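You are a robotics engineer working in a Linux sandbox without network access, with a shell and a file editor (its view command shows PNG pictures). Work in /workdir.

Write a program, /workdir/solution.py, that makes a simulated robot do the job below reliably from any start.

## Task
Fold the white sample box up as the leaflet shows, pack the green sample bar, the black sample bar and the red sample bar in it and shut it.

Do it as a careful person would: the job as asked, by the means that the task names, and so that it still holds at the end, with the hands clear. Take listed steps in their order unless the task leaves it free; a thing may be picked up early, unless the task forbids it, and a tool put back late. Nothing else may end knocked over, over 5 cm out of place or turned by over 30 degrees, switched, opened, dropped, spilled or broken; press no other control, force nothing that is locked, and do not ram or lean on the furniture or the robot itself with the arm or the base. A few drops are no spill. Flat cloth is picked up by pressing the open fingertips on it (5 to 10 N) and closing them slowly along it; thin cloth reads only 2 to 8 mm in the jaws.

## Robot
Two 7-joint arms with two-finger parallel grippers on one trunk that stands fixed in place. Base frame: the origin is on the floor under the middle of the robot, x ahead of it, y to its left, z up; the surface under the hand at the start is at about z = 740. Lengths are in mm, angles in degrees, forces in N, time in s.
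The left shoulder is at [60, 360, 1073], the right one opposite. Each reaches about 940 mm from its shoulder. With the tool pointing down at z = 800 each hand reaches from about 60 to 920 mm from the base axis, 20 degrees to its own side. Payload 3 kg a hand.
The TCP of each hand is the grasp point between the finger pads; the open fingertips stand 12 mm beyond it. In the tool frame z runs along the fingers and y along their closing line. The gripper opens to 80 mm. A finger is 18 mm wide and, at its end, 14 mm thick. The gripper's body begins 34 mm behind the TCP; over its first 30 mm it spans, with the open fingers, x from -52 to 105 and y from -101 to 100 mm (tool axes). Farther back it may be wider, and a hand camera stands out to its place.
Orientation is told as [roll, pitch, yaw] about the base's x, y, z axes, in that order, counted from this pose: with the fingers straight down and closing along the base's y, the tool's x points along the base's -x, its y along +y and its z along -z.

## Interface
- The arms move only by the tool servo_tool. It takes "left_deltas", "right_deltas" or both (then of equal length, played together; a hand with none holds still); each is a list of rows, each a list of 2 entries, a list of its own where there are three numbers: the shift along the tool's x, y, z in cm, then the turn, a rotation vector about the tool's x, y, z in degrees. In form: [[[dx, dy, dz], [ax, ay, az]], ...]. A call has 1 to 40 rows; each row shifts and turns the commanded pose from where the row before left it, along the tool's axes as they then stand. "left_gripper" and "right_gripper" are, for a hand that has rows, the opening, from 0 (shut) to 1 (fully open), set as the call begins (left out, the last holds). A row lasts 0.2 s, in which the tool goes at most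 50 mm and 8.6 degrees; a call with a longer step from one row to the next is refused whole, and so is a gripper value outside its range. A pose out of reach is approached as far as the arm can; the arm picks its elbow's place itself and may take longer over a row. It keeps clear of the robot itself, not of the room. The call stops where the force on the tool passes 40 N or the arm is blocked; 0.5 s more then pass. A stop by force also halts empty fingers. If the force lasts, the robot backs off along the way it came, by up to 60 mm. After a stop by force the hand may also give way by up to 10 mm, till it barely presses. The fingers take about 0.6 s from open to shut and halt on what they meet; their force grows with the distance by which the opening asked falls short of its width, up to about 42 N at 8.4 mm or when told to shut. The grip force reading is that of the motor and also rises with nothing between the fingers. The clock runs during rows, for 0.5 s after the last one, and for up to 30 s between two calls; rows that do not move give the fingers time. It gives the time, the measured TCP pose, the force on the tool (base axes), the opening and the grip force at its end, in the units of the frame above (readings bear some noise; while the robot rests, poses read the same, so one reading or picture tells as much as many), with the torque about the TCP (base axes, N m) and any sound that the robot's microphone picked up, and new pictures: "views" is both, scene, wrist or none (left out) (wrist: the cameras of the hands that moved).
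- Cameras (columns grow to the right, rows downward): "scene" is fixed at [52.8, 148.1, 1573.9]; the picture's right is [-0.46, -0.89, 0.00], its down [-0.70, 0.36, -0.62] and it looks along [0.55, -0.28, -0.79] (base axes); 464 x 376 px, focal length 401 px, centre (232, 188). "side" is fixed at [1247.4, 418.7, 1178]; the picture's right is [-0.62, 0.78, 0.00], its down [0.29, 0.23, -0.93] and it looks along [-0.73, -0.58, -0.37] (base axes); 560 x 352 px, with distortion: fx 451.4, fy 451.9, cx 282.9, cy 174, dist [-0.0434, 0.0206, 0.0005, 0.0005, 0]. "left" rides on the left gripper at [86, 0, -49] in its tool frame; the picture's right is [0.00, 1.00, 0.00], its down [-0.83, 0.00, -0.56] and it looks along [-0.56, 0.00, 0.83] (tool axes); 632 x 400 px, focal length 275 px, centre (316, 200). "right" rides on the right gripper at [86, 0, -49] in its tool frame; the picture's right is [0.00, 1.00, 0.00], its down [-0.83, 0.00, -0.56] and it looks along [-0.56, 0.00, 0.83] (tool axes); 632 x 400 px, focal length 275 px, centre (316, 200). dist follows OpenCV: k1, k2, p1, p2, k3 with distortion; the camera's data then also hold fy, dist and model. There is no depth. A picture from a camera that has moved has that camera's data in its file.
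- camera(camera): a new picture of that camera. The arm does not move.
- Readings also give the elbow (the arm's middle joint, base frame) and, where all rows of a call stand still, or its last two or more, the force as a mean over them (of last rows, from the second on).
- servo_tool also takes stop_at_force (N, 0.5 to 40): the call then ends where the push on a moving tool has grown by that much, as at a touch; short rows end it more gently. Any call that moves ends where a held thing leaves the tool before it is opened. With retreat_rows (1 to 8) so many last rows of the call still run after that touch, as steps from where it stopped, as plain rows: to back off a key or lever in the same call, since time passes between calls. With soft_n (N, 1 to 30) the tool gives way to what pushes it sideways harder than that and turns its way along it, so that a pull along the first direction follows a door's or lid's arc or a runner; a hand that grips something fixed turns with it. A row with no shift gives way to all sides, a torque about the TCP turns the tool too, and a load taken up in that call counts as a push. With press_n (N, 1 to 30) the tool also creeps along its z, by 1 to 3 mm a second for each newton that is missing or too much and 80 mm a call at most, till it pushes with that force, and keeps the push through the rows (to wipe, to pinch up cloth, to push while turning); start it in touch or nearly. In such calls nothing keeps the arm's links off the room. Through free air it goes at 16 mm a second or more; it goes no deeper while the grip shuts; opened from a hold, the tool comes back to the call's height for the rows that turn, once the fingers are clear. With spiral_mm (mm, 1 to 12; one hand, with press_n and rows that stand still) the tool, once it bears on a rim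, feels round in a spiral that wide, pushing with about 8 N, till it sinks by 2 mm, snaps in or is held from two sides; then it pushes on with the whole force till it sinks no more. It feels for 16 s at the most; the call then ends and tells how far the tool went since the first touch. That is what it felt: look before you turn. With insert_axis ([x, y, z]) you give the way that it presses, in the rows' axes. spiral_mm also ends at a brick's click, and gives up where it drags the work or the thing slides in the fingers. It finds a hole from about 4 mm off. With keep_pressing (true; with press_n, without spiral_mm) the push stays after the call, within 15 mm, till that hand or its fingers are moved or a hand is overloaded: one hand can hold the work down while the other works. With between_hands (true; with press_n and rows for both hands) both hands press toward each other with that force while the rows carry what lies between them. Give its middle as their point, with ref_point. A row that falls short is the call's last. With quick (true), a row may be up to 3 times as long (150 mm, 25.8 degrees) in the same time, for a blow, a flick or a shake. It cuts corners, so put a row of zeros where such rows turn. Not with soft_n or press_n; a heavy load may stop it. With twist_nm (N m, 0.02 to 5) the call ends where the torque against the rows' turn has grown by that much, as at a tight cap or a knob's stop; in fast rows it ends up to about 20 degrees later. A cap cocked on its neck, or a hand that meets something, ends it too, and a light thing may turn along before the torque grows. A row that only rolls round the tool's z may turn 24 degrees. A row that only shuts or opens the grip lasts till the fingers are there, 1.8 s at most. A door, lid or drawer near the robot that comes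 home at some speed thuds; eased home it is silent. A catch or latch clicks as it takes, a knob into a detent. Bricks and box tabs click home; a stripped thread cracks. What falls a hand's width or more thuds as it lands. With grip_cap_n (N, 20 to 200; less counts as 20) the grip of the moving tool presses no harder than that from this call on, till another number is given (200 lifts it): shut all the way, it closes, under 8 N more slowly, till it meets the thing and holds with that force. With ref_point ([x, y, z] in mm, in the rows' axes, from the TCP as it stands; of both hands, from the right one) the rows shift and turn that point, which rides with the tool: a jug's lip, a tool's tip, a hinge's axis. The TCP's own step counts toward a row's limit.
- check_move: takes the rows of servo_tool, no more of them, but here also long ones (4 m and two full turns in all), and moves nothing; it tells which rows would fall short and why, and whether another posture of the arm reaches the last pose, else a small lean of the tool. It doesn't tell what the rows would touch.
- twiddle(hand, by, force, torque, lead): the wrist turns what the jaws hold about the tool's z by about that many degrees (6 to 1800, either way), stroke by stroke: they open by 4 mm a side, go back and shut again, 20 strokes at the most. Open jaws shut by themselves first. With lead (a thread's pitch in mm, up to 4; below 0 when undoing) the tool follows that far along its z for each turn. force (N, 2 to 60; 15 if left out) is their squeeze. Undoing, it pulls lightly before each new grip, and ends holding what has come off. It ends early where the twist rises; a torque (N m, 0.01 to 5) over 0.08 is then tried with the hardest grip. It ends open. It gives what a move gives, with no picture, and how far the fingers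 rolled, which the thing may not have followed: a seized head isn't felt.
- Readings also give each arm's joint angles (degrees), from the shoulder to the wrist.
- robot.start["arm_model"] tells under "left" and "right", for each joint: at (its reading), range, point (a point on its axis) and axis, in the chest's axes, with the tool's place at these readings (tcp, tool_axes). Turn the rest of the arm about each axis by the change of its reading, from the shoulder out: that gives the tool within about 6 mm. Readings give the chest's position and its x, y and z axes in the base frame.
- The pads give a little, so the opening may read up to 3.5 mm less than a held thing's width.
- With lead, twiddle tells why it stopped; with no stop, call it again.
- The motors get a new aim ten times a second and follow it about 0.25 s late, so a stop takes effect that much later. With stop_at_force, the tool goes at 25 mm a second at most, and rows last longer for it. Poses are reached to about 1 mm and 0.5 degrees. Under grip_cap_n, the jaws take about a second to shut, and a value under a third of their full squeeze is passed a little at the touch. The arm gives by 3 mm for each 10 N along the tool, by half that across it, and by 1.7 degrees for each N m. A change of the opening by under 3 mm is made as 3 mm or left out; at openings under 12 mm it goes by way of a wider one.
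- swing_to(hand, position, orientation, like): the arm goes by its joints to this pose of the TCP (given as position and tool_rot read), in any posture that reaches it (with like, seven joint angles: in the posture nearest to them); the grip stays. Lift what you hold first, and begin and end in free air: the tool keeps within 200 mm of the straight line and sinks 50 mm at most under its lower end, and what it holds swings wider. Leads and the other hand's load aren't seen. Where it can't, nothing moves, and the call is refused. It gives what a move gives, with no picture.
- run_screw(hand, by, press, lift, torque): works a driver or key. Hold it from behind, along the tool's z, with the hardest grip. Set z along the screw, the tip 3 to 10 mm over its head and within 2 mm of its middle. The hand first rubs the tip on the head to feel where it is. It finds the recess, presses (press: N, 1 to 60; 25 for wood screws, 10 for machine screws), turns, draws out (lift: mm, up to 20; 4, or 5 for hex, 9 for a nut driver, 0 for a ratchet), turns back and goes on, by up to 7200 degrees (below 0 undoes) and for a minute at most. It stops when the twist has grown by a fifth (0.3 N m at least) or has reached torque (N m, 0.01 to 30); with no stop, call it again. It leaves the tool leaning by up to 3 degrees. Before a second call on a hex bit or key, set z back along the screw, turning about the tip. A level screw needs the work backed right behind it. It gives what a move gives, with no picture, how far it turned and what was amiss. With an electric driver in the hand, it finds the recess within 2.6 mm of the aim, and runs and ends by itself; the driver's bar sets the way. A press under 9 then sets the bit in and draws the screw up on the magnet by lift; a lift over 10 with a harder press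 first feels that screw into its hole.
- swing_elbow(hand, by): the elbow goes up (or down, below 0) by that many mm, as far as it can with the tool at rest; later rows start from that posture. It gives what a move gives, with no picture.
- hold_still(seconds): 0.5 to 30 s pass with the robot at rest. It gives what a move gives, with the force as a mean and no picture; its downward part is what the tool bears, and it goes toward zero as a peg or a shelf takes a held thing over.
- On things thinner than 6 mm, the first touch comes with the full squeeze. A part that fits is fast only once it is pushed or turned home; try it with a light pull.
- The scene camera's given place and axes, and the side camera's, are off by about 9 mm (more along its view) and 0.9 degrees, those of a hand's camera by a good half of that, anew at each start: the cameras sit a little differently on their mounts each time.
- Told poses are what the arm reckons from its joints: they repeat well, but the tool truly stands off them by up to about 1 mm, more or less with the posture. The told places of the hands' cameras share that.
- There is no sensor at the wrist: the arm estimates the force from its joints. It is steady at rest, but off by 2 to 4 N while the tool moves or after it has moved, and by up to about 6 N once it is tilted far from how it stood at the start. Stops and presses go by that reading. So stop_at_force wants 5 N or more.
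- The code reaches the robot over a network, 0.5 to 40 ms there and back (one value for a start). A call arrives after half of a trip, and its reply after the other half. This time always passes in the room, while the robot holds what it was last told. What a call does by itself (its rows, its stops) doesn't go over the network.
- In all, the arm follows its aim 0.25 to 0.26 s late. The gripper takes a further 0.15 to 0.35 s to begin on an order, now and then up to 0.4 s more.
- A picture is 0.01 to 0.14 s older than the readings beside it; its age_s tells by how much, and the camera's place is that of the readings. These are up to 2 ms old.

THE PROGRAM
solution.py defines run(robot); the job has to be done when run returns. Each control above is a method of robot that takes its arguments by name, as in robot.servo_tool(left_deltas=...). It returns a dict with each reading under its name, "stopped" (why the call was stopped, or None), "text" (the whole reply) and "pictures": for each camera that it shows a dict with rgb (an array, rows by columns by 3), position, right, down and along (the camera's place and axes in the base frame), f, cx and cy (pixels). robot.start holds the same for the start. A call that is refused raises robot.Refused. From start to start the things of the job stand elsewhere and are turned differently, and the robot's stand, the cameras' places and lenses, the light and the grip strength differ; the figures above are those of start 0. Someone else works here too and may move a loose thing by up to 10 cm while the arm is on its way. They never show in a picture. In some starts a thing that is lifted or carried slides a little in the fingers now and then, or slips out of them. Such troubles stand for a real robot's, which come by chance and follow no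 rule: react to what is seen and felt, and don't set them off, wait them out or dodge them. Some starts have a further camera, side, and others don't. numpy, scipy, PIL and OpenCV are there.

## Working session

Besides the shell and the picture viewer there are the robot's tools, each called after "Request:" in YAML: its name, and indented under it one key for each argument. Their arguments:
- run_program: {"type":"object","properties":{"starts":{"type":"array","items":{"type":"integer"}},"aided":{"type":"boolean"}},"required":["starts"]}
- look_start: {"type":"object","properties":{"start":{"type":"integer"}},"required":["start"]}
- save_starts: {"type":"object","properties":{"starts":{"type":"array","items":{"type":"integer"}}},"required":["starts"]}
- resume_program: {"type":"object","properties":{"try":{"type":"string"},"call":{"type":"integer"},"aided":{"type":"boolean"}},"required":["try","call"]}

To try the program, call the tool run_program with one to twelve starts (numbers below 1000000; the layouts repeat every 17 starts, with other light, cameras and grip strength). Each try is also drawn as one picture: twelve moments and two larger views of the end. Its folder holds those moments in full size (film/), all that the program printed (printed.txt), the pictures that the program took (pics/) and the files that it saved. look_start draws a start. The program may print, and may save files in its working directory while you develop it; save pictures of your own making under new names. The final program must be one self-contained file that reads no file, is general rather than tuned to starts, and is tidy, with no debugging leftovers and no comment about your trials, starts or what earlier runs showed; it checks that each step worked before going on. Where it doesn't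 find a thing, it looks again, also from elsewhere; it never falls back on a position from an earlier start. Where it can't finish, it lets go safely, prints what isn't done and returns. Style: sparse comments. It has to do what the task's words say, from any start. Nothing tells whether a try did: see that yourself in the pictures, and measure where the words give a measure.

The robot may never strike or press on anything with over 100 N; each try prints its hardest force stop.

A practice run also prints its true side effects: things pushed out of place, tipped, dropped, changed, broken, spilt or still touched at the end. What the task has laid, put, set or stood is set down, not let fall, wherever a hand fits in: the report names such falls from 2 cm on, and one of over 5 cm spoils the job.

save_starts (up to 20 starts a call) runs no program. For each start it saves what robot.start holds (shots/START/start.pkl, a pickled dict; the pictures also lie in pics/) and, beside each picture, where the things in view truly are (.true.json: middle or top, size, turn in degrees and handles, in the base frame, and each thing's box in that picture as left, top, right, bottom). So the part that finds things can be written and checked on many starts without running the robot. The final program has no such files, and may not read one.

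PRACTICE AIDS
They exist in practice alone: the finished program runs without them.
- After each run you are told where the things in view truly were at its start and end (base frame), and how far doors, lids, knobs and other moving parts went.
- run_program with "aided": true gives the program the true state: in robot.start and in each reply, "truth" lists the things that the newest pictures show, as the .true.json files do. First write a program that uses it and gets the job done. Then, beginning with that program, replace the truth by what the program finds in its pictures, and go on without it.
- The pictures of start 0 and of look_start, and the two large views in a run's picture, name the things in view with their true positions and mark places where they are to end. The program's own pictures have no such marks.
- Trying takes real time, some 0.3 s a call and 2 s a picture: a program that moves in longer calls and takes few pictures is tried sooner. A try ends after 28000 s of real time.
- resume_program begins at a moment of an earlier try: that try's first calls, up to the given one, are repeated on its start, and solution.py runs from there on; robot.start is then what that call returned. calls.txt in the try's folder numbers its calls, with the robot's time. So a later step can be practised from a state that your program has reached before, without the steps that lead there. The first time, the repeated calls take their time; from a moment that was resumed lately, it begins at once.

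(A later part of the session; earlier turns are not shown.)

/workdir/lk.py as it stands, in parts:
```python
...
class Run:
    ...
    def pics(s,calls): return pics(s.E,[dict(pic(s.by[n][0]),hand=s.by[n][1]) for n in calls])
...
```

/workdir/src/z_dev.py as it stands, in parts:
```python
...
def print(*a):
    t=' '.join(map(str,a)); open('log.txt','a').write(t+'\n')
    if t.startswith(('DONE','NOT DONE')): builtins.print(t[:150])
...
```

```bash
cd /workdir && sed -n 330,640p src/c_job.py
```

```text
            return self.box.pose((-74 - 34 * c - 1.5 * n - back, s * (BASE_V - 34 * n + 1.5 * c - 9), z),
                                 sideways(s, 13), (0, 14 * s, -4))

        arms, start, top = self.arms, min(self.angle['ear', s, -1], 80), 155 + 3 * self.attempt
        arms.go(s, self.box.pose((-140, 130 * s, 150), sideways(s, 13)), grip=0)
        held = self.pinch_front(-s, -55 * s, 20)
        arms.go(s, pose(start, 105, 8), pose(start, 70, 8), step=25)
        arms.go(s, pose(start, 40, 8), guard=12)
        arms.go(s, *[pose(a) for a in np.linspace(start, top, 14)], rest=2)
        arms.wait(4)
        arms.go(s, *[pose(a) for a in np.linspace(top, 85, 7)], pose(85, 40, 4), pose(85, 115, 4))
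        self.unpinch(-s, held)
        self.angle['ear', s, -1] = 91

    def at_front(self, u, z, tilt=0, y=0):
        """Left hand astride the front wall; y picks the point across the fingertips."""
        return self.box.pose((u, 15, z), ry(tilt) @ sideways(1), (0, y, 12))

    def fold_front(self):
        arms, at = self.arms, self.at_front
        holder = rz(-42) @ ry(-12) @ sideways(-1, 17)
        self.lift_edge(1, (BASE_U, 15), 0, 91.5, sideways(1), 0, (-42, -13, holder, 22))
        lift = [(cs(a), 82 - max(0, a - 25) * 0.2) for a in np.arange(2, 72, 2.5)]
        arms.go(1, *[at(BASE_U + r * c, CARD / 2 + r * s - 2 * c, 0, -14) for (c, s), r in lift])

        # The leading finger carries the inner wall over till the trailing one meets the front wall.
        arms.go(1, at(86, 70, 5, -33), grip=38, rest=3)
        arms.go(1, *[at(*key, -33) for key in ((65, 70, 15), (50, 66, 22), (38, 59, 25), (31, 54, 25))], guard=25)
        arms.go(1, at(79, 35, 35, 22), grip=44, rest=3, guard=25)
        arms.go(-1, self.box.pose((-50, -20, 25), holder), self.box.pose((-100, -120, 110), holder))
        for z, tilt, width in ((35, 25, 40), (33, 15, 36), (31, 5, 33), (27, 0, 28), (18, 0, 26), (8, 0, 26)):
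            arms.go(1, at(78.5, z, tilt, width / 2), grip=width, rest=3, guard=25)
        for tilt, width, grip in ((0, 22, 16), (6, 19, 10), (6, 15, 6), (0, 11, 4)):
            arms.go(1, at(78.5, 8, tilt, width / 2), grip=grip, rest=6, guard=25)
        self.angle.update(LOCKED, top=72, inner=106)
        self.seat_tabs()

    def lock_tabs(self):
        self.arms.go(1, self.at_front(73.5, 100), self.at_front(73.5, 58), grip=40, step=30)
        self.arms.go(1, self.at_front(73.5, 12), guard=15)
        self.seat_tabs()

    def seat_tabs(self):
        """Rocks the squeezed double wall till the tabs enter their slots, then presses it home."""
        arms, at = self.arms, self.at_front
        arms.go(1, at(73.5, 12), grip=30, rest=2)
        if not 5 < arms.grip(1, 0, 6) < 18:
            raise Blocked('the double wall is not between the fingers')
        arms.go(1, at(73.5, 6), at(73.5, 5, -8 - 3 * min(self.attempt - 1, 2)), at(73.5, 5), step=2, rest=2)
        arms.go(1, at(73.5, 10), grip=34, rest=3)
        arms.go(1, at(73.5, 60), grip=34, step=25)
        arms.go(1, at(62, 54), grip=0, rest=3)
        arms.lean({1: -UP}, 15 + 3 * self.attempt, 8, 24)
        arms.go(1, at(62, 110))
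        self.locked = arms.clicks >= 2
        self.angle.update(LOCKED)

    # The lid

    def on_wing(self, s, back, lid, v, depth, lean, tilt=0):
        """Shut fingers with the inner edge of their tips at v, `depth` inside the lid's plane."""
        u, z = on_lid(back, lid, 108, depth)
        return self.box.pose((u, s * v, z), ry(tilt) @ sideways(s, lean), (-9, 0, 12))

    def behind_wing(self, s, back, lid, v, lean, out=0):
        """Fingertips against the outside of a wing that flares from the lid."""
        c, n = cs(min(self.angle['wing', s], 62))
        depth = ((v - LID_V) * n - CARD / 2) / c - 14 * cs(back + lid)[1]
        return self.on_wing(s, back, lid, v + out, depth, lean)

    def raise_back(self):
        arms, start = self.arms, max(self.angle['back'] - 8, 0)
        entry = self.behind_wing(1, start, 0, 106, 40, 35)
        arms.go(1, shifted(entry, 130 * UP), grip=0)
        held = self.pinch_front(-1, -55, 20)
        arms.go(1, entry, step=25)
        keys = (start, 0, 106, 40), (start + 20, 0, 103, 40), (60, 3, 102, 38), (92, 12, 102, 35)
        arms.go(1, *[self.behind_wing(1, *key) for key in [keys[0]] + ramp(*keys, n=8)], step=10, rest=2)
        arms.wait(5)
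        away = self.behind_wing(1, 35, 0, 102, 38, 45)
        arms.go(1, *[self.behind_wing(1, *key) for key in ramp(keys[-1], (35, 0, 102, 38), n=10)], away,
                shifted(away, 130 * UP))
        self.unpinch(-1, held)
        self.angle['back'] = 48

    def is_shut(self):
        return self.angle['back'] > 82 and self.angle['lid'] > 85

    def shut(self):
        if self.angle['back'] < 78 or self.angle['lid'] < 60:
            self.lower_lid()
        else:
            self.press_lid()

    def lower_lid(self):
        """Takes the lid by its wings, squeezes them square and leads them in between the sides."""
        arms, back, lid = self.arms, self.angle['back'] - 8, self.angle['lid']
        entry = {s: self.behind_wing(s, back, lid, 104, 38, 38) for s in HANDS}
        arms.move({s: [shifted(entry[s], 90 * UP), entry[s]] for s in HANDS}, grip=0, step=25)
        keys = (back, lid, 104, 38), (90, 10, 107, 30)
        arms.move({s: [self.behind_wing(s, *key) for key in [keys[0]] + ramp(*keys, n=16)] for s in HANDS}, step=10)
        arms.move({s: [self.on_wing(s, 90, 10, 94, 2, 30)] for s in HANDS}, step=3)
        squeeze = arms.lean({s: self.box.axes @ vec(0, -s, 0) for s in HANDS}, 8, 2, 12)
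        if squeeze is None:
            raise Blocked('the lid is not between the fingers')
        keys = ramp((10, 0), (35, 22), (55, 30), (76, 30))
        arms.move({s: [self.on_wing(s, 90, a, 94 - squeeze, 2, 30, tilt) for a, tilt in keys] for s in HANDS}, rest=2)
        away = {s: self.on_wing(s, 90, 76, 118, 2, 30, 30) for s in HANDS}
        arms.move({s: [away[s]] for s in HANDS}, step=5)
        arms.move({s: [shifted(away[s], 110 * UP)] for s in HANDS}, step=25)
        self.angle.update(back=90, lid=76)
        self.angle.update({('wing', s): 88 for s in HANDS})

    def press_lid(self):
        arms, h = self.arms, 1 if self.box.xy[1] > 0 else -1
        u, z = on_lid(self.angle['back'], self.angle['lid'], 115, -CARD)
        arms.go(h, self.box.pose((u, 0, z + 70), rz(0)), self.box.pose((u, 0, z + 12), rz(0)), grip=0, step=30)
        arms.go(h, self.box.pose((42, 0, 39), rz(0)), feel=12)
        arms.wait(2)
        arms.go(h, arms.raised(h, 70), step=8)
        self.angle['lid'] = 90

    # The bars

    def in_box(self, bar):
        corners = (outline(bar, BAR[:2] / 2) - self.box.xy) @ self.box.axes[:2, :2]
        return bar.level and bool((np.abs(corners) < (60, 84)).all())

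    def packed(self, name):
        self.note_bars(self.pictures)
        bar = self.bars.get(name)
        if bar is None or not self.in_box(bar):
            return False
        v = self.box.local(bar.origin)[1]
        return SLOTS[name] == 0 or (v / SLOTS[name] > 0.88 and abs(wrap(bar.yaw - self.box.yaw, 180)) < 12)

    def room_for(self, name, bar):
        """The least gap between the open fingers round a bar and the other bars and the walls."""
        tips, shanks = outline(bar, (10, 42)), outline(bar, (11, 50))
        gaps = [gap_to(tips, other, BAR[:2] / 2).min() for key, other in self.bars.items() if key != name]
        walls = gap_to(shanks, self.box, (BASE_U, BASE_V))
        return min(gaps + [-walls.max() - 3 if gap_to(bar.xy, self.box, (BASE_U, BASE_V)) < 0 else walls.min() - 8])

    def nearer_hand(self, xy):
        h = min(HANDS, key=lambda h: np.linalg.norm(xy - shoulder(h)))
        return h, np.linalg.norm(xy - shoulder(h))

    def clearance(self, pose):
        """How far the hand's body keeps from the leaflets and from what lies on the table, up to 25 mm."""
        points = pose[0] + HAND @ pose[1].T
        gaps = [25, points[:, 2].min() - TABLE - 10]
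        for leaflet in self.leaflets:
            x, y, z = (leaflet.local(points) @ rx(-60)).T
            gaps.append(np.linalg.norm(np.maximum([np.abs(x) - 211, -y - 302, z], 0), axis=0).min())
        return min(gaps)

    def grasp(self, h, bar):
        """The hand's turn, in the bar's frame, for gripping it across its width."""
        yaw = -h * bar.yaw + h * bearing(bar.xy - shoulder(h))
        turns = [(rz(half), wrap(yaw + half - 70) + 70) for half in (0, 180)]
        return max(((turn, self.clearance(bar.pose((0, 0, 6), turn)) - abs(at - 110) / 40) for turn, at in turns if -75 < at < 212),
                   key=lambda option: option[1])

    def pack(self, name):
        for x in (660, 540, 740):
            if name not in self.bars:
                self.scan_bars(x)
        if name not in self.bars:
            raise Blocked('the bar is not to be seen')
        bar = self.bars[name]
        h, distance = self.nearer_hand(bar.xy)
        outer = [self.box.local(self.bars[key].origin)[1] for key in SLOTS if SLOTS[key] and key in self.bars]
        near_box = gap_to(bar.xy, self.box, (BASE_U, BASE_V)) < 0
        if SLOTS[name] == 0 and len(outer) == 2 and min(map(abs, outer)) < 56 and not near_box:
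            self.spread(h, np.mean(outer))
        elif bar.level and (distance > REACH or name in self.crowded or self.room_for(name, bar) < 2
                            or self.grasp(h, bar)[1] < 12):
            self.slide_bar(h, name)
        else:
            self.carry_bar(h, name)

    def stand_by(self, h):
        return Frame(*self.box.xy).pose((-30, 250 * h, 330), sideways(h))

    def hover(self, h, name, pose):
        """Moves over a bar and looks again, as it may have been moved. Returns the bar and the picture."""
        arms, before = self.arms, self.bars.pop(name)
        arms.move({h: [arms.raised(h, 200), shifted(pose, 70 * UP), pose], -h: [self.stand_by(-h)]}, rest=1)
        picture = self.eyes.picture(h)
        bar = self.eyes.find_bar([picture], name, before.xy + grid(around(0, 120, 5), around(0, 120, 5)), before)
        if bar is None:
            raise Blocked('the bar is no longer there')
        self.bars[name] = bar
        if np.linalg.norm(bar.xy - before.xy) > 12 or abs(wrap(bar.yaw - before.yaw, 180)) > 12:
            raise Blocked('the bar has moved')
        return bar, picture

    def slide_bar(self, h, name):
        """Draws a bar to a spot where it can be gripped, with a fingertip on its top."""
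        def pose(xy, z, twist=0, lean=0):
            d = xy - shoulder(h)
            tilt = np.clip((np.linalg.norm(d) - 755) / 2.8, 0, 42)
            return ROOM.pose((*xy, z + 9), rz(bearing(d)) @ rx(-lean) @ ry(-tilt) @ rz(h * (twist - 180)), (0, 0, 3))

        def stance(places):
            return max(grid((0, -25, 25, 50, 75), (0, 10, 20)),
                       key=lambda how: min(self.clearance(pose(xy, top, *how)) for xy in places) - np.abs(how) @ (0.03, 0.2))

        arms, bar = self.arms, self.bars[name]
        top = bar.z + BAR[2]
        arms.grip(h, 0, 0)
        bar, picture = self.hover(h, name, pose(bar.xy + (shoulder(h) - bar.xy) * 0.03, 120, *stance([bar.xy])))
        by = self.free_spot(name, bar, picture) - bar.xy
        way = bar.xy + by * (4 / np.linalg.norm(by) + np.linspace(0, 1, int(np.linalg.norm(by) / 8) + 2)[:, None])
        how = stance(way)
        arms.go(h, pose(way[0], top + 100, *how), pose(way[0], top + 30, *how), step=25)
        arms.go(h, pose(way[0], top + 8, *how), guard=12)
        if not arms.go(h, pose(way[0], top - 8, *how), step=2, feel=6):
            raise Blocked('no bar under the finger')
        z = (arms.aim[h][0] + arms.aim[h][1][:, 2] * 3)[2] - TABLE - 9 - 2
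        self.bars[name] = Bar(*(bar.xy + by), bar.yaw, bar.z)
        self.crowded.discard(name)
        arms.go(h, *[pose(xy, z, *how) for xy in way], rest=1)

    def free_spot(self, name, bar, picture):
        """The nearest spot within reach that has room for the hand and a clear way to it."""
        others = [other for key, other in self.bars.items() if key != name]
        inside = gap_to(bar.xy, self.box, (BASE_U, BASE_V)) < 0
        clutter = (1 - picture.wood) * ~picture.cover([bar.world(HALO)]) * (not inside)
        best, least = None, np.inf
        for by in grid(range(-220, 61, 10), range(-120, 121, 10)):
            there = Bar(*(bar.xy + by), bar.yaw, bar.z)
            h, distance = self.nearer_hand(there.xy)
            if distance > REACH - 18 or np.linalg.norm(by) < (35 if name in self.crowded else 10):
                continue
            way = np.vstack([outline(bar, BAR[:2] / 2 + 2) + by * t for t in np.linspace(0.2, 1, 5)])
            swept = np.vstack([way, outline(there, (10, 42))])
            rub = (sum(max(0, 2 - gap_to(way, other, BAR[:2] / 2).min()) for other in others)
                   + picture.pick(clutter, picture.project(np.c_[swept, np.full(len(swept), TABLE + 4)])).sum() / 2
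                   + max(0, way[:, 1].max() + 5 - self.left_edge) * (not inside))
            tight = max(0, 8 - self.room_for(name, there)) + max(0, 20 - self.grasp(h, there)[1])
            cost = np.linalg.norm(by) + 10 * rub + 30 * tight
            if cost < least:
                best, least = there.xy, cost
        if best is None:
            raise Stuck('the bar is out of reach')
        return best

    def spread(self, h, v):
        """Pushes the two outer bars apart by opening the fingers between them."""
        def pose(v, z):
            return self.box.pose((-3, v, z), rz(-180 * h))

        arms = self.arms
        arms.move({h: [shifted(pose(v, 200), self.box.axes @ vec(60, 0, 0)), pose(v, 30)], -h: [self.stand_by(-h)]}, grip=0)
        arms.go(h, pose(v, 8), guard=10)
        arms.go(h, pose(0, 8), step=4)
        arms.grip(h, 52, 5)
        arms.go(h, pose(0, 70), shifted(pose(0, 200), self.box.axes @ vec(60, 0, 0)), grip=44, step=25)

    def carry_bar(self, h, name):
        def over(z):
            return bar.pose((0, 0, z), turn)

        def slot(z):
            return self.box.pose((-3, SLOTS[name], z), rz(-180 * h))

        arms, bar = self.arms, self.bars[name]
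        turn, _ = self.grasp(h, bar)
        arms.grip(h, 54, 0)
        bar, _ = self.hover(h, name, over(110))
        arms.go(h, over(55))
        self.crowded.add(name)
        arms.go(h, over(6), guard=12)
        self.crowded.discard(name)
        if not 34 < arms.grip(h, 0, 5) < 44:
            raise Blocked('the bar is not between the fingers')
        del self.bars[name]
        high = 60 if bar.level else 85
        lifted = shifted(over(6), UP * (high - 6 - bar.z))
        try:
            arms.go(h, lifted, slot(high), slot(32), step=25)
            arms.go(h, slot(5), feel=7)
            if arms.tip(h)[2] > TABLE + 20:
                raise Blocked('something lies in the bar\'s place')
        except Blocked:
            if 34 < arms.read(h, 'grip_width') < 44 and arms.grip(h, 0) > 34:
                arms.go(h, arms.raised(h, high), lifted, shifted(over(6), 20 * UP), step=20)
                arms.go(h, over(2), feel=7)
            raise
        arms.grip(h, 47)
        arms.go(h, slot(70), shifted(slot(200), self.box.axes @ vec(60, 0, 0)), grip=47, step=25)


def run(robot):
    job = Job(robot)
    try:
        job.work()
        print('The box is folded, packed and shut.')
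    except (Stuck, Blocked, robot.Refused) as why:
        job.let_go()
        print(f'Not done: {job.doing} and what follows it ({why}).')
```

```bash
cd /workdir && cat src/z_dev.py mk.py lg.sh odd.sh t5.py lk.py vt.py; ls runs | tail -8
```

```text
# ---- dev shim
import pickle, time, copy, builtins
def print(*a):
    t=' '.join(map(str,a)); open('log.txt','a').write(t+'\n')
    if t.startswith(('DONE','NOT DONE')): builtins.print(t[:150])
NAMES={'front':'front wall','top':'wall top','inner':'inner wall','back':'back wall','lid':'lid','flap':'lid flap'}
SHORT={'front':'fw','top':'wt','inner':'iw','back':'bw','lid':'lid','flap':'lf'}
for s_,n_,c_ in ((1,'right','+'),(-1,'left','-')):
    NAMES.update({('side',s_):n_+' side',('wing',s_):n_+' lid wing',('ear',s_,1):n_+' front ear',('ear',s_,-1):n_+' back ear'})
    SHORT.update({('side',s_):'s'+c_,('wing',s_):'w'+c_,('ear',s_,1):'fe'+c_,('ear',s_,-1):'be'+c_})
np.set_printoptions(precision=0,suppress=True,linewidth=200)
def truebox(T,old=None):
    b=T.get('white sample box')
    if b is None: return old
    c=np.array(b['centre'][:2]); d=[]
    for a,z in (('right side','left side'),('right front ear','left front ear'),('right back ear','left back ear')):
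        a,z=(T.get('white sample box '+k) for k in (a,z))
        if a and z and abs(a['now']-z['now'])<20: d.append(np.array(a['pivot'][:2])-z['pivot'][:2])
    y0=wrap(b['yaw']-90,180); yaw=bearing(np.sum(d,0))-90 if d else y0
    return Frame(*c,np.clip(yaw,y0-.5,y0+.5))
class Spy:
    def __init__(s,robot,n=0):
        s.r=robot; s.start=robot.start; s.Refused=robot.Refused; s.n=n; s.T={}; s.all={}; s.shots=[]; s.t=0; s.verbose=False
    def __getattr__(s,name):
        f=getattr(s.r,name)
        def g(**k):
            s.n+=1; r=f(**k); s.t=r.get('time',s.t)
            if name=='camera':
                new={t['name']:t for t in r.get('truth',[])}; s.T.update(new); s.all.update(new); s.shots.append((s.n,k['camera']))
            else:
                s.T={}
                if r.get('stopped') and not (s.job.doing.startswith('packing') and 'as was asked' in r['stopped']): print('   !',s.n,r['stopped'][:70])
                if 'passed its limit' in (r.get('stopped') or ''):
                    for h in HANDS: print('     ',HANDS[h],np.array(r[HANDS[h]+'_position']),np.array(r[HANDS[h]+'_joint angles']),np.array(r[HANDS[h]+'_ft_force']),np.array(r[HANDS[h]+'_moment'])*10)
                    for c in ('scene','side'):
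                        if c in s.start['pictures'] or s.verbose:
                            try: s.n+=1; s.r.camera(camera=c)
                            except s.Refused: s.n-=1
                if s.job.box is not None:
                    b=s.job.box; import traceback
                    w=[x for x in traceback.extract_stack()[:-1] if x.name not in('go','move','servo','grip','wait','<lambda>','lean','g')][-1]
                    o=''
                    for h in HANDS:
                        if 1:
                            R=Rotation.from_euler('xyz',r[HANDS[h]+'_tool_rot'],degrees=True).as_matrix()@DOWN
                            o+=f" {HANDS[h][0].upper()}{b.local(r[HANDS[h]+'_position']+R@TIP)} F{np.array(r[HANDS[h]+'_ft_force'])@b.axes} g{r[HANDS[h]+'_grip_width']:.0f}"
                    if s.verbose>1:
                        q=s.r.camera(camera='scene'); s.n+=1; T={t['name']:t for t in q.get('truth',[])}
                        o+=' '+' '.join(f"{SHORT[p]}={T['white sample box '+NAMES[p]]['now']:.0f}" for p in WATCH if 'white sample box '+NAMES[p] in T)
                        if 'white sample box' in T: o+=f" box{b.local(T['white sample box']['centre'])[:2]}"
                    print('     >',s.n,w.name,' '.join(o.split()))
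                    open('joints.txt','a').write(repr((s.n,w.name,[list(map(float,r[HANDS[h]+'_joint angles'])) for h in HANDS]))+'\n')
            return r
        return g
def run(robot):
    state=None
    if RESUME: state=[l for l in pickle.load(open(f'/workdir/runs/{RESUME[0]}/looks.pkl','rb')) if l['call']==RESUME[1]][-1]
    spy=Spy(robot,RESUME[1] if RESUME else 0); job=spy.job=Job(spy); job.doing='survey'; job.attempt=0; E=job.eyes; looks=[]; last={}
    true_angle=dict.fromkeys(HINGES,0.0)
    KEEP=('box','angle','seen','bars','left_edge','near_edge','locked','leaflets')
    def truth_box(pictures,box,angle,*a):
        return truebox(spy.T,box),{p:float(spy.T.get('white sample box '+NAMES[p],{'now':angle[p]})['now']) for p in HINGES}
    def truth_bar(pictures,name,*a,**k):
        t=spy.T.get(name+' sample bar')
        if t is None: print('   no truth for',name); t=spy.all.get(name+' sample bar')
        return t and Bar(*t['centre'][:2],a[1].yaw+wrap(t['yaw']+90-a[1].yaw,180),t['foot_top_z'][0]-TABLE)
    if 'box' in TRUTH: E.read_box=truth_box
    if 'bar' in TRUTH: E.find_bar=truth_bar
    elif 'truth' in robot.start:
        fb=E.find_bar
        def find_bar(pictures,name,*a,**k):
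            b=fb(pictures,name,*a,**k); t=spy.T.get(name+' sample bar')
            if t:
                e=None if b is None else np.r_[b.xy-t['centre'][:2],b.z+TABLE-t['foot_top_z'][0],wrap(b.yaw-t['yaw']-90,180)]
                if (e is not None and np.abs(e).max()>3.5) or (e is None and (len(pictures)==1 or t['centre'][0]<job.box.xy[0]+170)): print('   bar error',spy.n,name,e,t['centre'],t['tilt'])
            return b
        E.find_bar=find_bar
    look=job.look
    def look2():
        before=dict(box=(*job.box.xy,job.box.yaw),angle=dict(job.angle)); t0=time.process_time(); look(); cpu=time.process_time()-t0
        tb,ta=truth_box(None,job.box,job.angle) if spy.T else (job.box,job.angle)
        ch=' '.join(f'{SHORT[p]}={ta[p]:.0f}' for p in HINGES if abs(ta[p]-last.get(p,0))>=3)
        for p in HINGES:
            if abs(ta[p]-last.get(p,0))>=3: last[p]=ta[p]
        err=' '.join(f'{SHORT[p]}{job.angle[p]-ta[p]:+.0f}' for p in HINGES if abs(job.angle[p]-ta[p])>6)
        e=np.r_[job.box.xy-tb.xy,job.box.yaw-tb.yaw]
        if np.abs(e*[1,1,2]).max()>2.4: err+=f' box{e}'
        print(spy.n,f'{spy.t:.0f}s',job.doing.split(' ',1)[-1][-14:],job.attempt,f'({tb.xy[0]:.0f},{tb.xy[1]:.0f},{tb.yaw:.0f})',ch,'ERR '+err if err else '',f'cpu{cpu:.0f}' if cpu>8 else '')
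        looks.append(dict(call=spy.n,shots=spy.shots[-2:],before=before,truth=dict(spy.T),doing=job.doing,cams={h:dict(copy.deepcopy(vars(c))) for h,c in E.cameras.items()},clicks=job.arms.clicks,
            state={k:dump(getattr(job,k,None)) for k in KEEP}))
        pickle.dump(looks,open('looks.pkl','wb'))
    def dump(x):
        if isinstance(x,Bar): return ('B',*x.values)
        if isinstance(x,Frame): return ('F',*x.xy,x.yaw,x.z)
        if isinstance(x,dict): return {k:dump(v) for k,v in x.items()}
        return [dump(v) for v in x] if isinstance(x,list) else x
    def undump(x):
        if isinstance(x,tuple): return (Frame if x[0]=='F' else Bar)(*x[1:])
        if isinstance(x,dict): return {k:undump(v) for k,v in x.items()}
        return [undump(v) for v in x] if isinstance(x,list) else x
    job.look=look2
    pic=E.picture; shots=[]
    def picture(h):
        p=pic(h); shots.append((spy.n,h,job.doing,{k:v for k,v in spy.T.items() if 'bar' in k or 'leaflet' in k or k=='white sample box'})); pickle.dump(shots,open('shots.pkl','wb')); return p
    E.picture=picture
    fl=E.find_leaflets
    def find_leaflets(P):
        Eyes.log=[]; L=fl(P); l=spy.all.get('sample box leaflet'); l=l and Frame(*l['centre'][:2],l['yaw']+180); print('   leaflets',Eyes.log,l and (l.world((211,96.5,0))[:2],round(wrap(l.yaw)))); return L
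    E.find_leaflets=find_leaflets
    step=job.step
    def step2(name,*a,**k):
        if any(x in name for x in STOP): raise Stuck('dev stop')
        spy.verbose=max([v for x,v in VERBOSE.items() if x in name],default=0); step(name,*a,**k)
    job.step=step2
    if state:
        for k,v in state['state'].items(): setattr(job,k,undump(v))
        for h in HANDS: vars(E.cameras[h]).update(state['cams'][h])
        job.arms.clicks=state['clicks']; job.survey=lambda:None
    try: job.work(); print('DONE',round(spy.t))
    except (Stuck,Blocked,robot.Refused) as why: job.let_go(); print('NOT DONE',job.doing,why)
"python mk.py [truth=box,bar] [resume=RUN:CALL] [stop=a,b] [verbose=a:1,b:2] [watch=bw,lid] | final"
import sys
o=dict(a.split('=') for a in sys.argv[1:] if '=' in a); L=lambda k:[x for x in o.get(k,'').split(',') if x]
src=''.join(open(f'/workdir/src/{f}.py').read() for f in ('a_base','b_eyes','c_job'))
if 'final' not in sys.argv:
    r=o.get('resume'); r=r and (r.split(':')[0],int(r.split(':')[1]))
    src+=open('/workdir/src/z_dev.py').read()+f"\nTRUTH={L('truth')}; RESUME={r}; STOP={L('stop')}; VERBOSE={ {x.split(':')[0]:int(x.split(':')[1]) for x in L('verbose')} }\nWATCH=[p for p in HINGES if SHORT[p] in {L('watch')}]\n"
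compile(src,'solution.py','exec'); open('/workdir/solution.py','w').write(src)
#!/bin/bash
# lg.sh RUN [from to] : summary, or call lines
for d in /workdir/runs/$1*; do echo "== $(basename $d)"
if [ -z "$2" ]; then grep -v '^     >' $d/log.txt | cut -c1-170; else awk -v a=$2 -v b=$3 '$1==">" && $2>=a && $2<=b' $d/log.txt | cut -c7-170; fi; done
#!/bin/bash
# odd.sh RUN : anomalies only
for d in /workdir/runs/$1*; do echo "== $(basename $d)"
grep -v '^     >' $d/log.txt | awk '/^[0-9]+ [0-9]+s /{ if ($0 ~ /ERR|cpu/ || ($0 !~ / bar |the lid/ && $0 ~ / [2-9] \(/) || $0 ~ / bar [4-9] \(|the lid [3-9] \(/) print; next} {print}' | cut -c1-150; done
"find_bar on saved pictures: python t5.py runs"
import os; os.environ['OMP_NUM_THREADS']='1'; os.environ['OPENBLAS_NUM_THREADS']='1'
from lk import *
import sys; cv2.setNumThreads(1)
from multiprocessing import Pool
def one(name):
    r=Run(name); E=r.E; out=[]; stat={1:[],2:[]}; left=r.looks[0]['state']['left_edge']; rat=[]; t0=time.time()
    S=r.shots[6:]; i=0; box={n:l for l in r.looks for n,_ in l['shots']}; prevT={}
    while i<len(S):
        two=i+1<len(S) and S[i+1][0]==S[i][0]+1; g=S[i:i+1+two]; i+=1+two; n,h,doing,T=g[-1]; prevT.update(T)
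        if two and n in box and 'bar' not in doing: continue
        P=r.pics([x[0] for x in g])
        for k in SLOTS:
            if not two and k not in doing: continue
            tb=prevT.get(k+' sample bar')
            if tb is None: continue
            tb=Bar(*tb['centre'][:2],tb['yaw']+90,tb['centre'][2]-749); E.fits=[]
            b=E.find_bar(P,k,grid(range(350,1050,6),range(-560,left,6)),Bar(0,0,0)) if two else E.find_bar(P,k,tb.xy+3+grid(around(0,120,5),around(0,120,5)),tb)
            vis=len(BarFit(P,k,tb).views); R_=sorted([round(float(f[0]),2) for f in E.fits])[::-1]
            if b is None:
                if vis: out.append(f'{n} {k} MISSED views{vis} {R_} at {tb.values[:4]}')
                elif R_: rat.append((1,R_[0]))
                continue
            e=np.r_[b.xy-tb.xy,b.z-tb.z*(tb.z>4),wrap(b.yaw-tb.yaw,180)]
            if np.abs(e).max()>3.5 or not b.level: out.append(f'{n} {k} views{vis} {e} {b.values[4:]} {R_} at {tb.values[:4]}')
            else: stat[len(P)].append(e); rat.append((R_[0],max([f[0] for f in E.fits if f[1] and np.linalg.norm(f[1].xy-b.xy)>30],default=0)))
    rat=np.array(rat)
    return f'== {name} '+' '.join(f'{np.mean(v,0)}+-{np.std(v,0)}' for v in stat.values() if v)+f' min true {rat[:,0].min():.2f} max false {rat[:,1].max():.2f} {time.time()-t0:.0f}s\n'+'\n'.join(out[:int(os.environ.get("N",6))])+f' ({len(out)})'
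if __name__=='__main__':
    with Pool(2) as p: print('\n'.join(p.map(one,sys.argv[1:],1)))
from vt import *
import glob,json
from tools import pic
def undump(x):
    if isinstance(x,tuple): return (Frame if x[0]=='F' else Bar)(*x[1:])
    if isinstance(x,dict): return {k:undump(v) for k,v in x.items()}
    return [undump(v) for v in x] if isinstance(x,list) else x
class Run:
    def __init__(s,name):
        s.name=name; s.d=f'/workdir/runs/{name}'; s.looks=pickle.load(open(s.d+'/looks.pkl','rb')); s.shots=pickle.load(open(s.d+'/shots.pkl','rb'))
        s.files=sorted(f for f in glob.glob(s.d+'/pics/*.png') if f.endswith(('left.png','right.png')) and '/000_' not in f)
        s.files.sort(key=lambda f:int(f.split('/')[-1].split('_')[0])); assert len(s.files)==len(s.shots),(len(s.files),len(s.shots))
        s.by={n:(f,h) for (n,h,_,_),f in zip(s.shots,s.files)}
        s.E=Eyes(R())
        A=s.pics([n for n,*_ in s.shots[:6]]); s.E.calibrate(A,truebox(s.looks[0]['truth']) if s.looks[0]['truth'] else undump(s.looks[0]['state']['box']))
    def pics(s,calls): return pics(s.E,[dict(pic(s.by[n][0]),hand=s.by[n][1]) for n in calls])
    def look(s,i):
        l=s.looks[i]; T=l['truth']; st=undump(l['state'])
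        ang={p:float(T['white sample box '+NAMES[p]]['now']) if 'white sample box '+NAMES[p] in T else None for p in HINGES}
        return s.pics([n for n,_ in l['shots']]),Frame(*l['before']['box']),dict(l['before']['angle']),truebox(T) if 'white sample box' in T else None,ang,st
    def bars(s,i):
        T=s.looks[i]['truth']; return {k:Bar(*T[k+' sample bar']['centre'][:2],T[k+' sample bar']['yaw']+90,T[k+' sample bar']['foot_top_z'][0]-TABLE) for k in SLOTS if k+' sample bar' in T}
import pickle,time,numpy as np,cv2
from tools import sheet
G={}; exec(''.join(open(f'/workdir/src/{f}.py').read() for f in ('a_base','b_eyes','c_job')),G); globals().update({k:v for k,v in G.items() if k[0]!='_'})
np.set_printoptions(precision=1,suppress=True,linewidth=200)
class R:
    def camera(s,camera): return {'pictures':{camera:s.shot}}
def pics(E,shots):
    out=[]
    for c in shots: E.robot.shot=c; p=E.picture(c['hand']); p.rgb=c['rgb']; out.append(p)
    return out
def overlay(p,slabs,k=2,rim=None,im=None):
    im=cv2.resize(p.rgb[:290],None,fx=k,fy=k,interpolation=cv2.INTER_CUBIC) if im is None else im; e=Edges(p,slabs,rim or BLANK_RIM)
    for q,c in zip(e.pixels(slabs),e.cut): cv2.circle(im,tuple(np.rint((q+.5)*k-.5).astype(int)),1,(255,0,0) if c else (0,0,255),-1)
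    return im
SHORT={'front':'fw','top':'wt','inner':'iw','back':'bw','lid':'lid','flap':'lf'}
for s_,c_ in ((1,'+'),(-1,'-')): SHORT.update({('side',s_):'s'+c_,('wing',s_):'w'+c_,('ear',s_,1):'fe'+c_,('ear',s_,-1):'be'+c_})
NAMES={'front':'front wall','top':'wall top','inner':'inner wall','back':'back wall','lid':'lid','flap':'lid flap'}
for s_,n in ((1,'right'),(-1,'left')): NAMES.update({('side',s_):n+' side',('wing',s_):n+' lid wing',('ear',s_,1):n+' front ear',('ear',s_,-1):n+' back ear'})
def truebox(T):
    "box frame from the pivots/centres of the truth"
    b=T['white sample box']; c=np.array(b['centre'][:2]); d=[]
    for a,z in (('right side','left side'),('right front ear','left front ear'),('right back ear','left back ear')):
        a,z=(T.get('white sample box '+k) for k in (a,z))
        if a and z and abs(a['now']-z['now'])<20: d.append(np.array(a['pivot'][:2])-z['pivot'][:2])
    yaw=bearing(np.sum(d,0))-90 if d else b['yaw']-90
    return Frame(*c,np.clip(yaw,b['yaw']-90.5,b['yaw']-89.5))
038_start9
039_start1
039_start7
040_start7
041_start12
041_start13
041_start3
041_start9
```

```bash
cd /workdir && N=10 python t5.py 039_start1 039_start7 041_start13 041_start9 2>&1 | cut -c1-200
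```

```text
== 039_start1 [-0.6 -0.9  0.   0.1]+-[1.  0.7 0.  0.3] [ 0.1 -1.   0.  -1.1]+-[1.3 0.6 0.  0.8] min true 0.68 max false 0.45 10s
295 black views1 [ 42.5   7.    0.  -87. ] [0. 0.] [0.62, 0.6, 0.0, 0.0] at [ 852. -123.   87.    0.]
308 black views1 [-1.   3.   0.  -4.5] [0. 0.] [0.7, 0.64, 0.35, 0.13] at [ 852. -123.   87.    0.] (2)
== 039_start7 [ 0.6 -0.3  0.   0.2]+-[1.3 1.6 0.  0.5] [0.5 0.2 0.  0.1]+-[0.6 0.6 0.  0.7] min true 0.68 max false 0.44 20s
381 black MISSED views1 [0.33, 0.27, 0.2, 0.0] at [ 773. -103.  252.    0.] (1)
== 041_start13 [-0.6 -1.   0.  -0.3]+-[1.3 0.6 0.  0.8] [-0.4 -0.4  0.  -0.4]+-[0.6 1.  0.  0.4] min true 0.67 max false 0.49 12s
310 black views0 [-292.   175.     4.   -57.5] [28. 49.] [0.62, 0.55, 0.48, 0.31] at [887. -56. 251.   0.]
319 black views0 [-213.5  207.5    0.   -47.2] [22. 49.] [0.61, 0.47, 0.46, 0.3] at [808. -92. 249.   0.]
328 black views0 [-336.5  321.     6.    21.2] [-33.  12.] [0.54, 0.46, 0.37, 0.29] at [ 781. -111.  248.    0.]
359 black views2 [26.  -2.1  0.   0.2] [0. 0.] [0.65, 0.64, 0.31, 0.28] at [543.  -4.   0.   3.]
372 black views2 [25.8 -0.2  0.   0.8] [0. 0.] [0.63, 0.62, 0.43, 0.37] at [543.  -5.   0.   3.] (5)
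== 041_start9 [0.8 0.  0.  0. ]+-[0.6 0.8 0.  0.4] [-0.3  0.2  0.  -0.6]+-[1.4 0.8 0.  0.7] min true 0.70 max false 0.53 8s
 (0)
```

```bash
cd /workdir && cat > t6.py <<'E'
from lk import *
import sys
ims=[]
for name,calls in (('041_start13',(310,359)),('039_start1',(295,308)),('039_start7',(381,))):
    r=Run(name)
    for n in calls:
        for k in (n-1,n):
            if k in r.by:
                p=r.pics([k])[0]
                m=(np.clip(p.marble['black'],0,1)*255).astype(np.uint8)
                ims.append(np.vstack([p.rgb[:268],np.dstack([m]*3)]))
rows=[np.hstack(ims[i:i+3]+[np.zeros_like(ims[0])]*(3-len(ims[i:i+3]))) for i in range(0,len(ims),3)]
cv2.imwrite('v/t6.png',np.vstack(rows)[...,::-1]); print(len(ims))
E
python t6.py
```

```text
10
```

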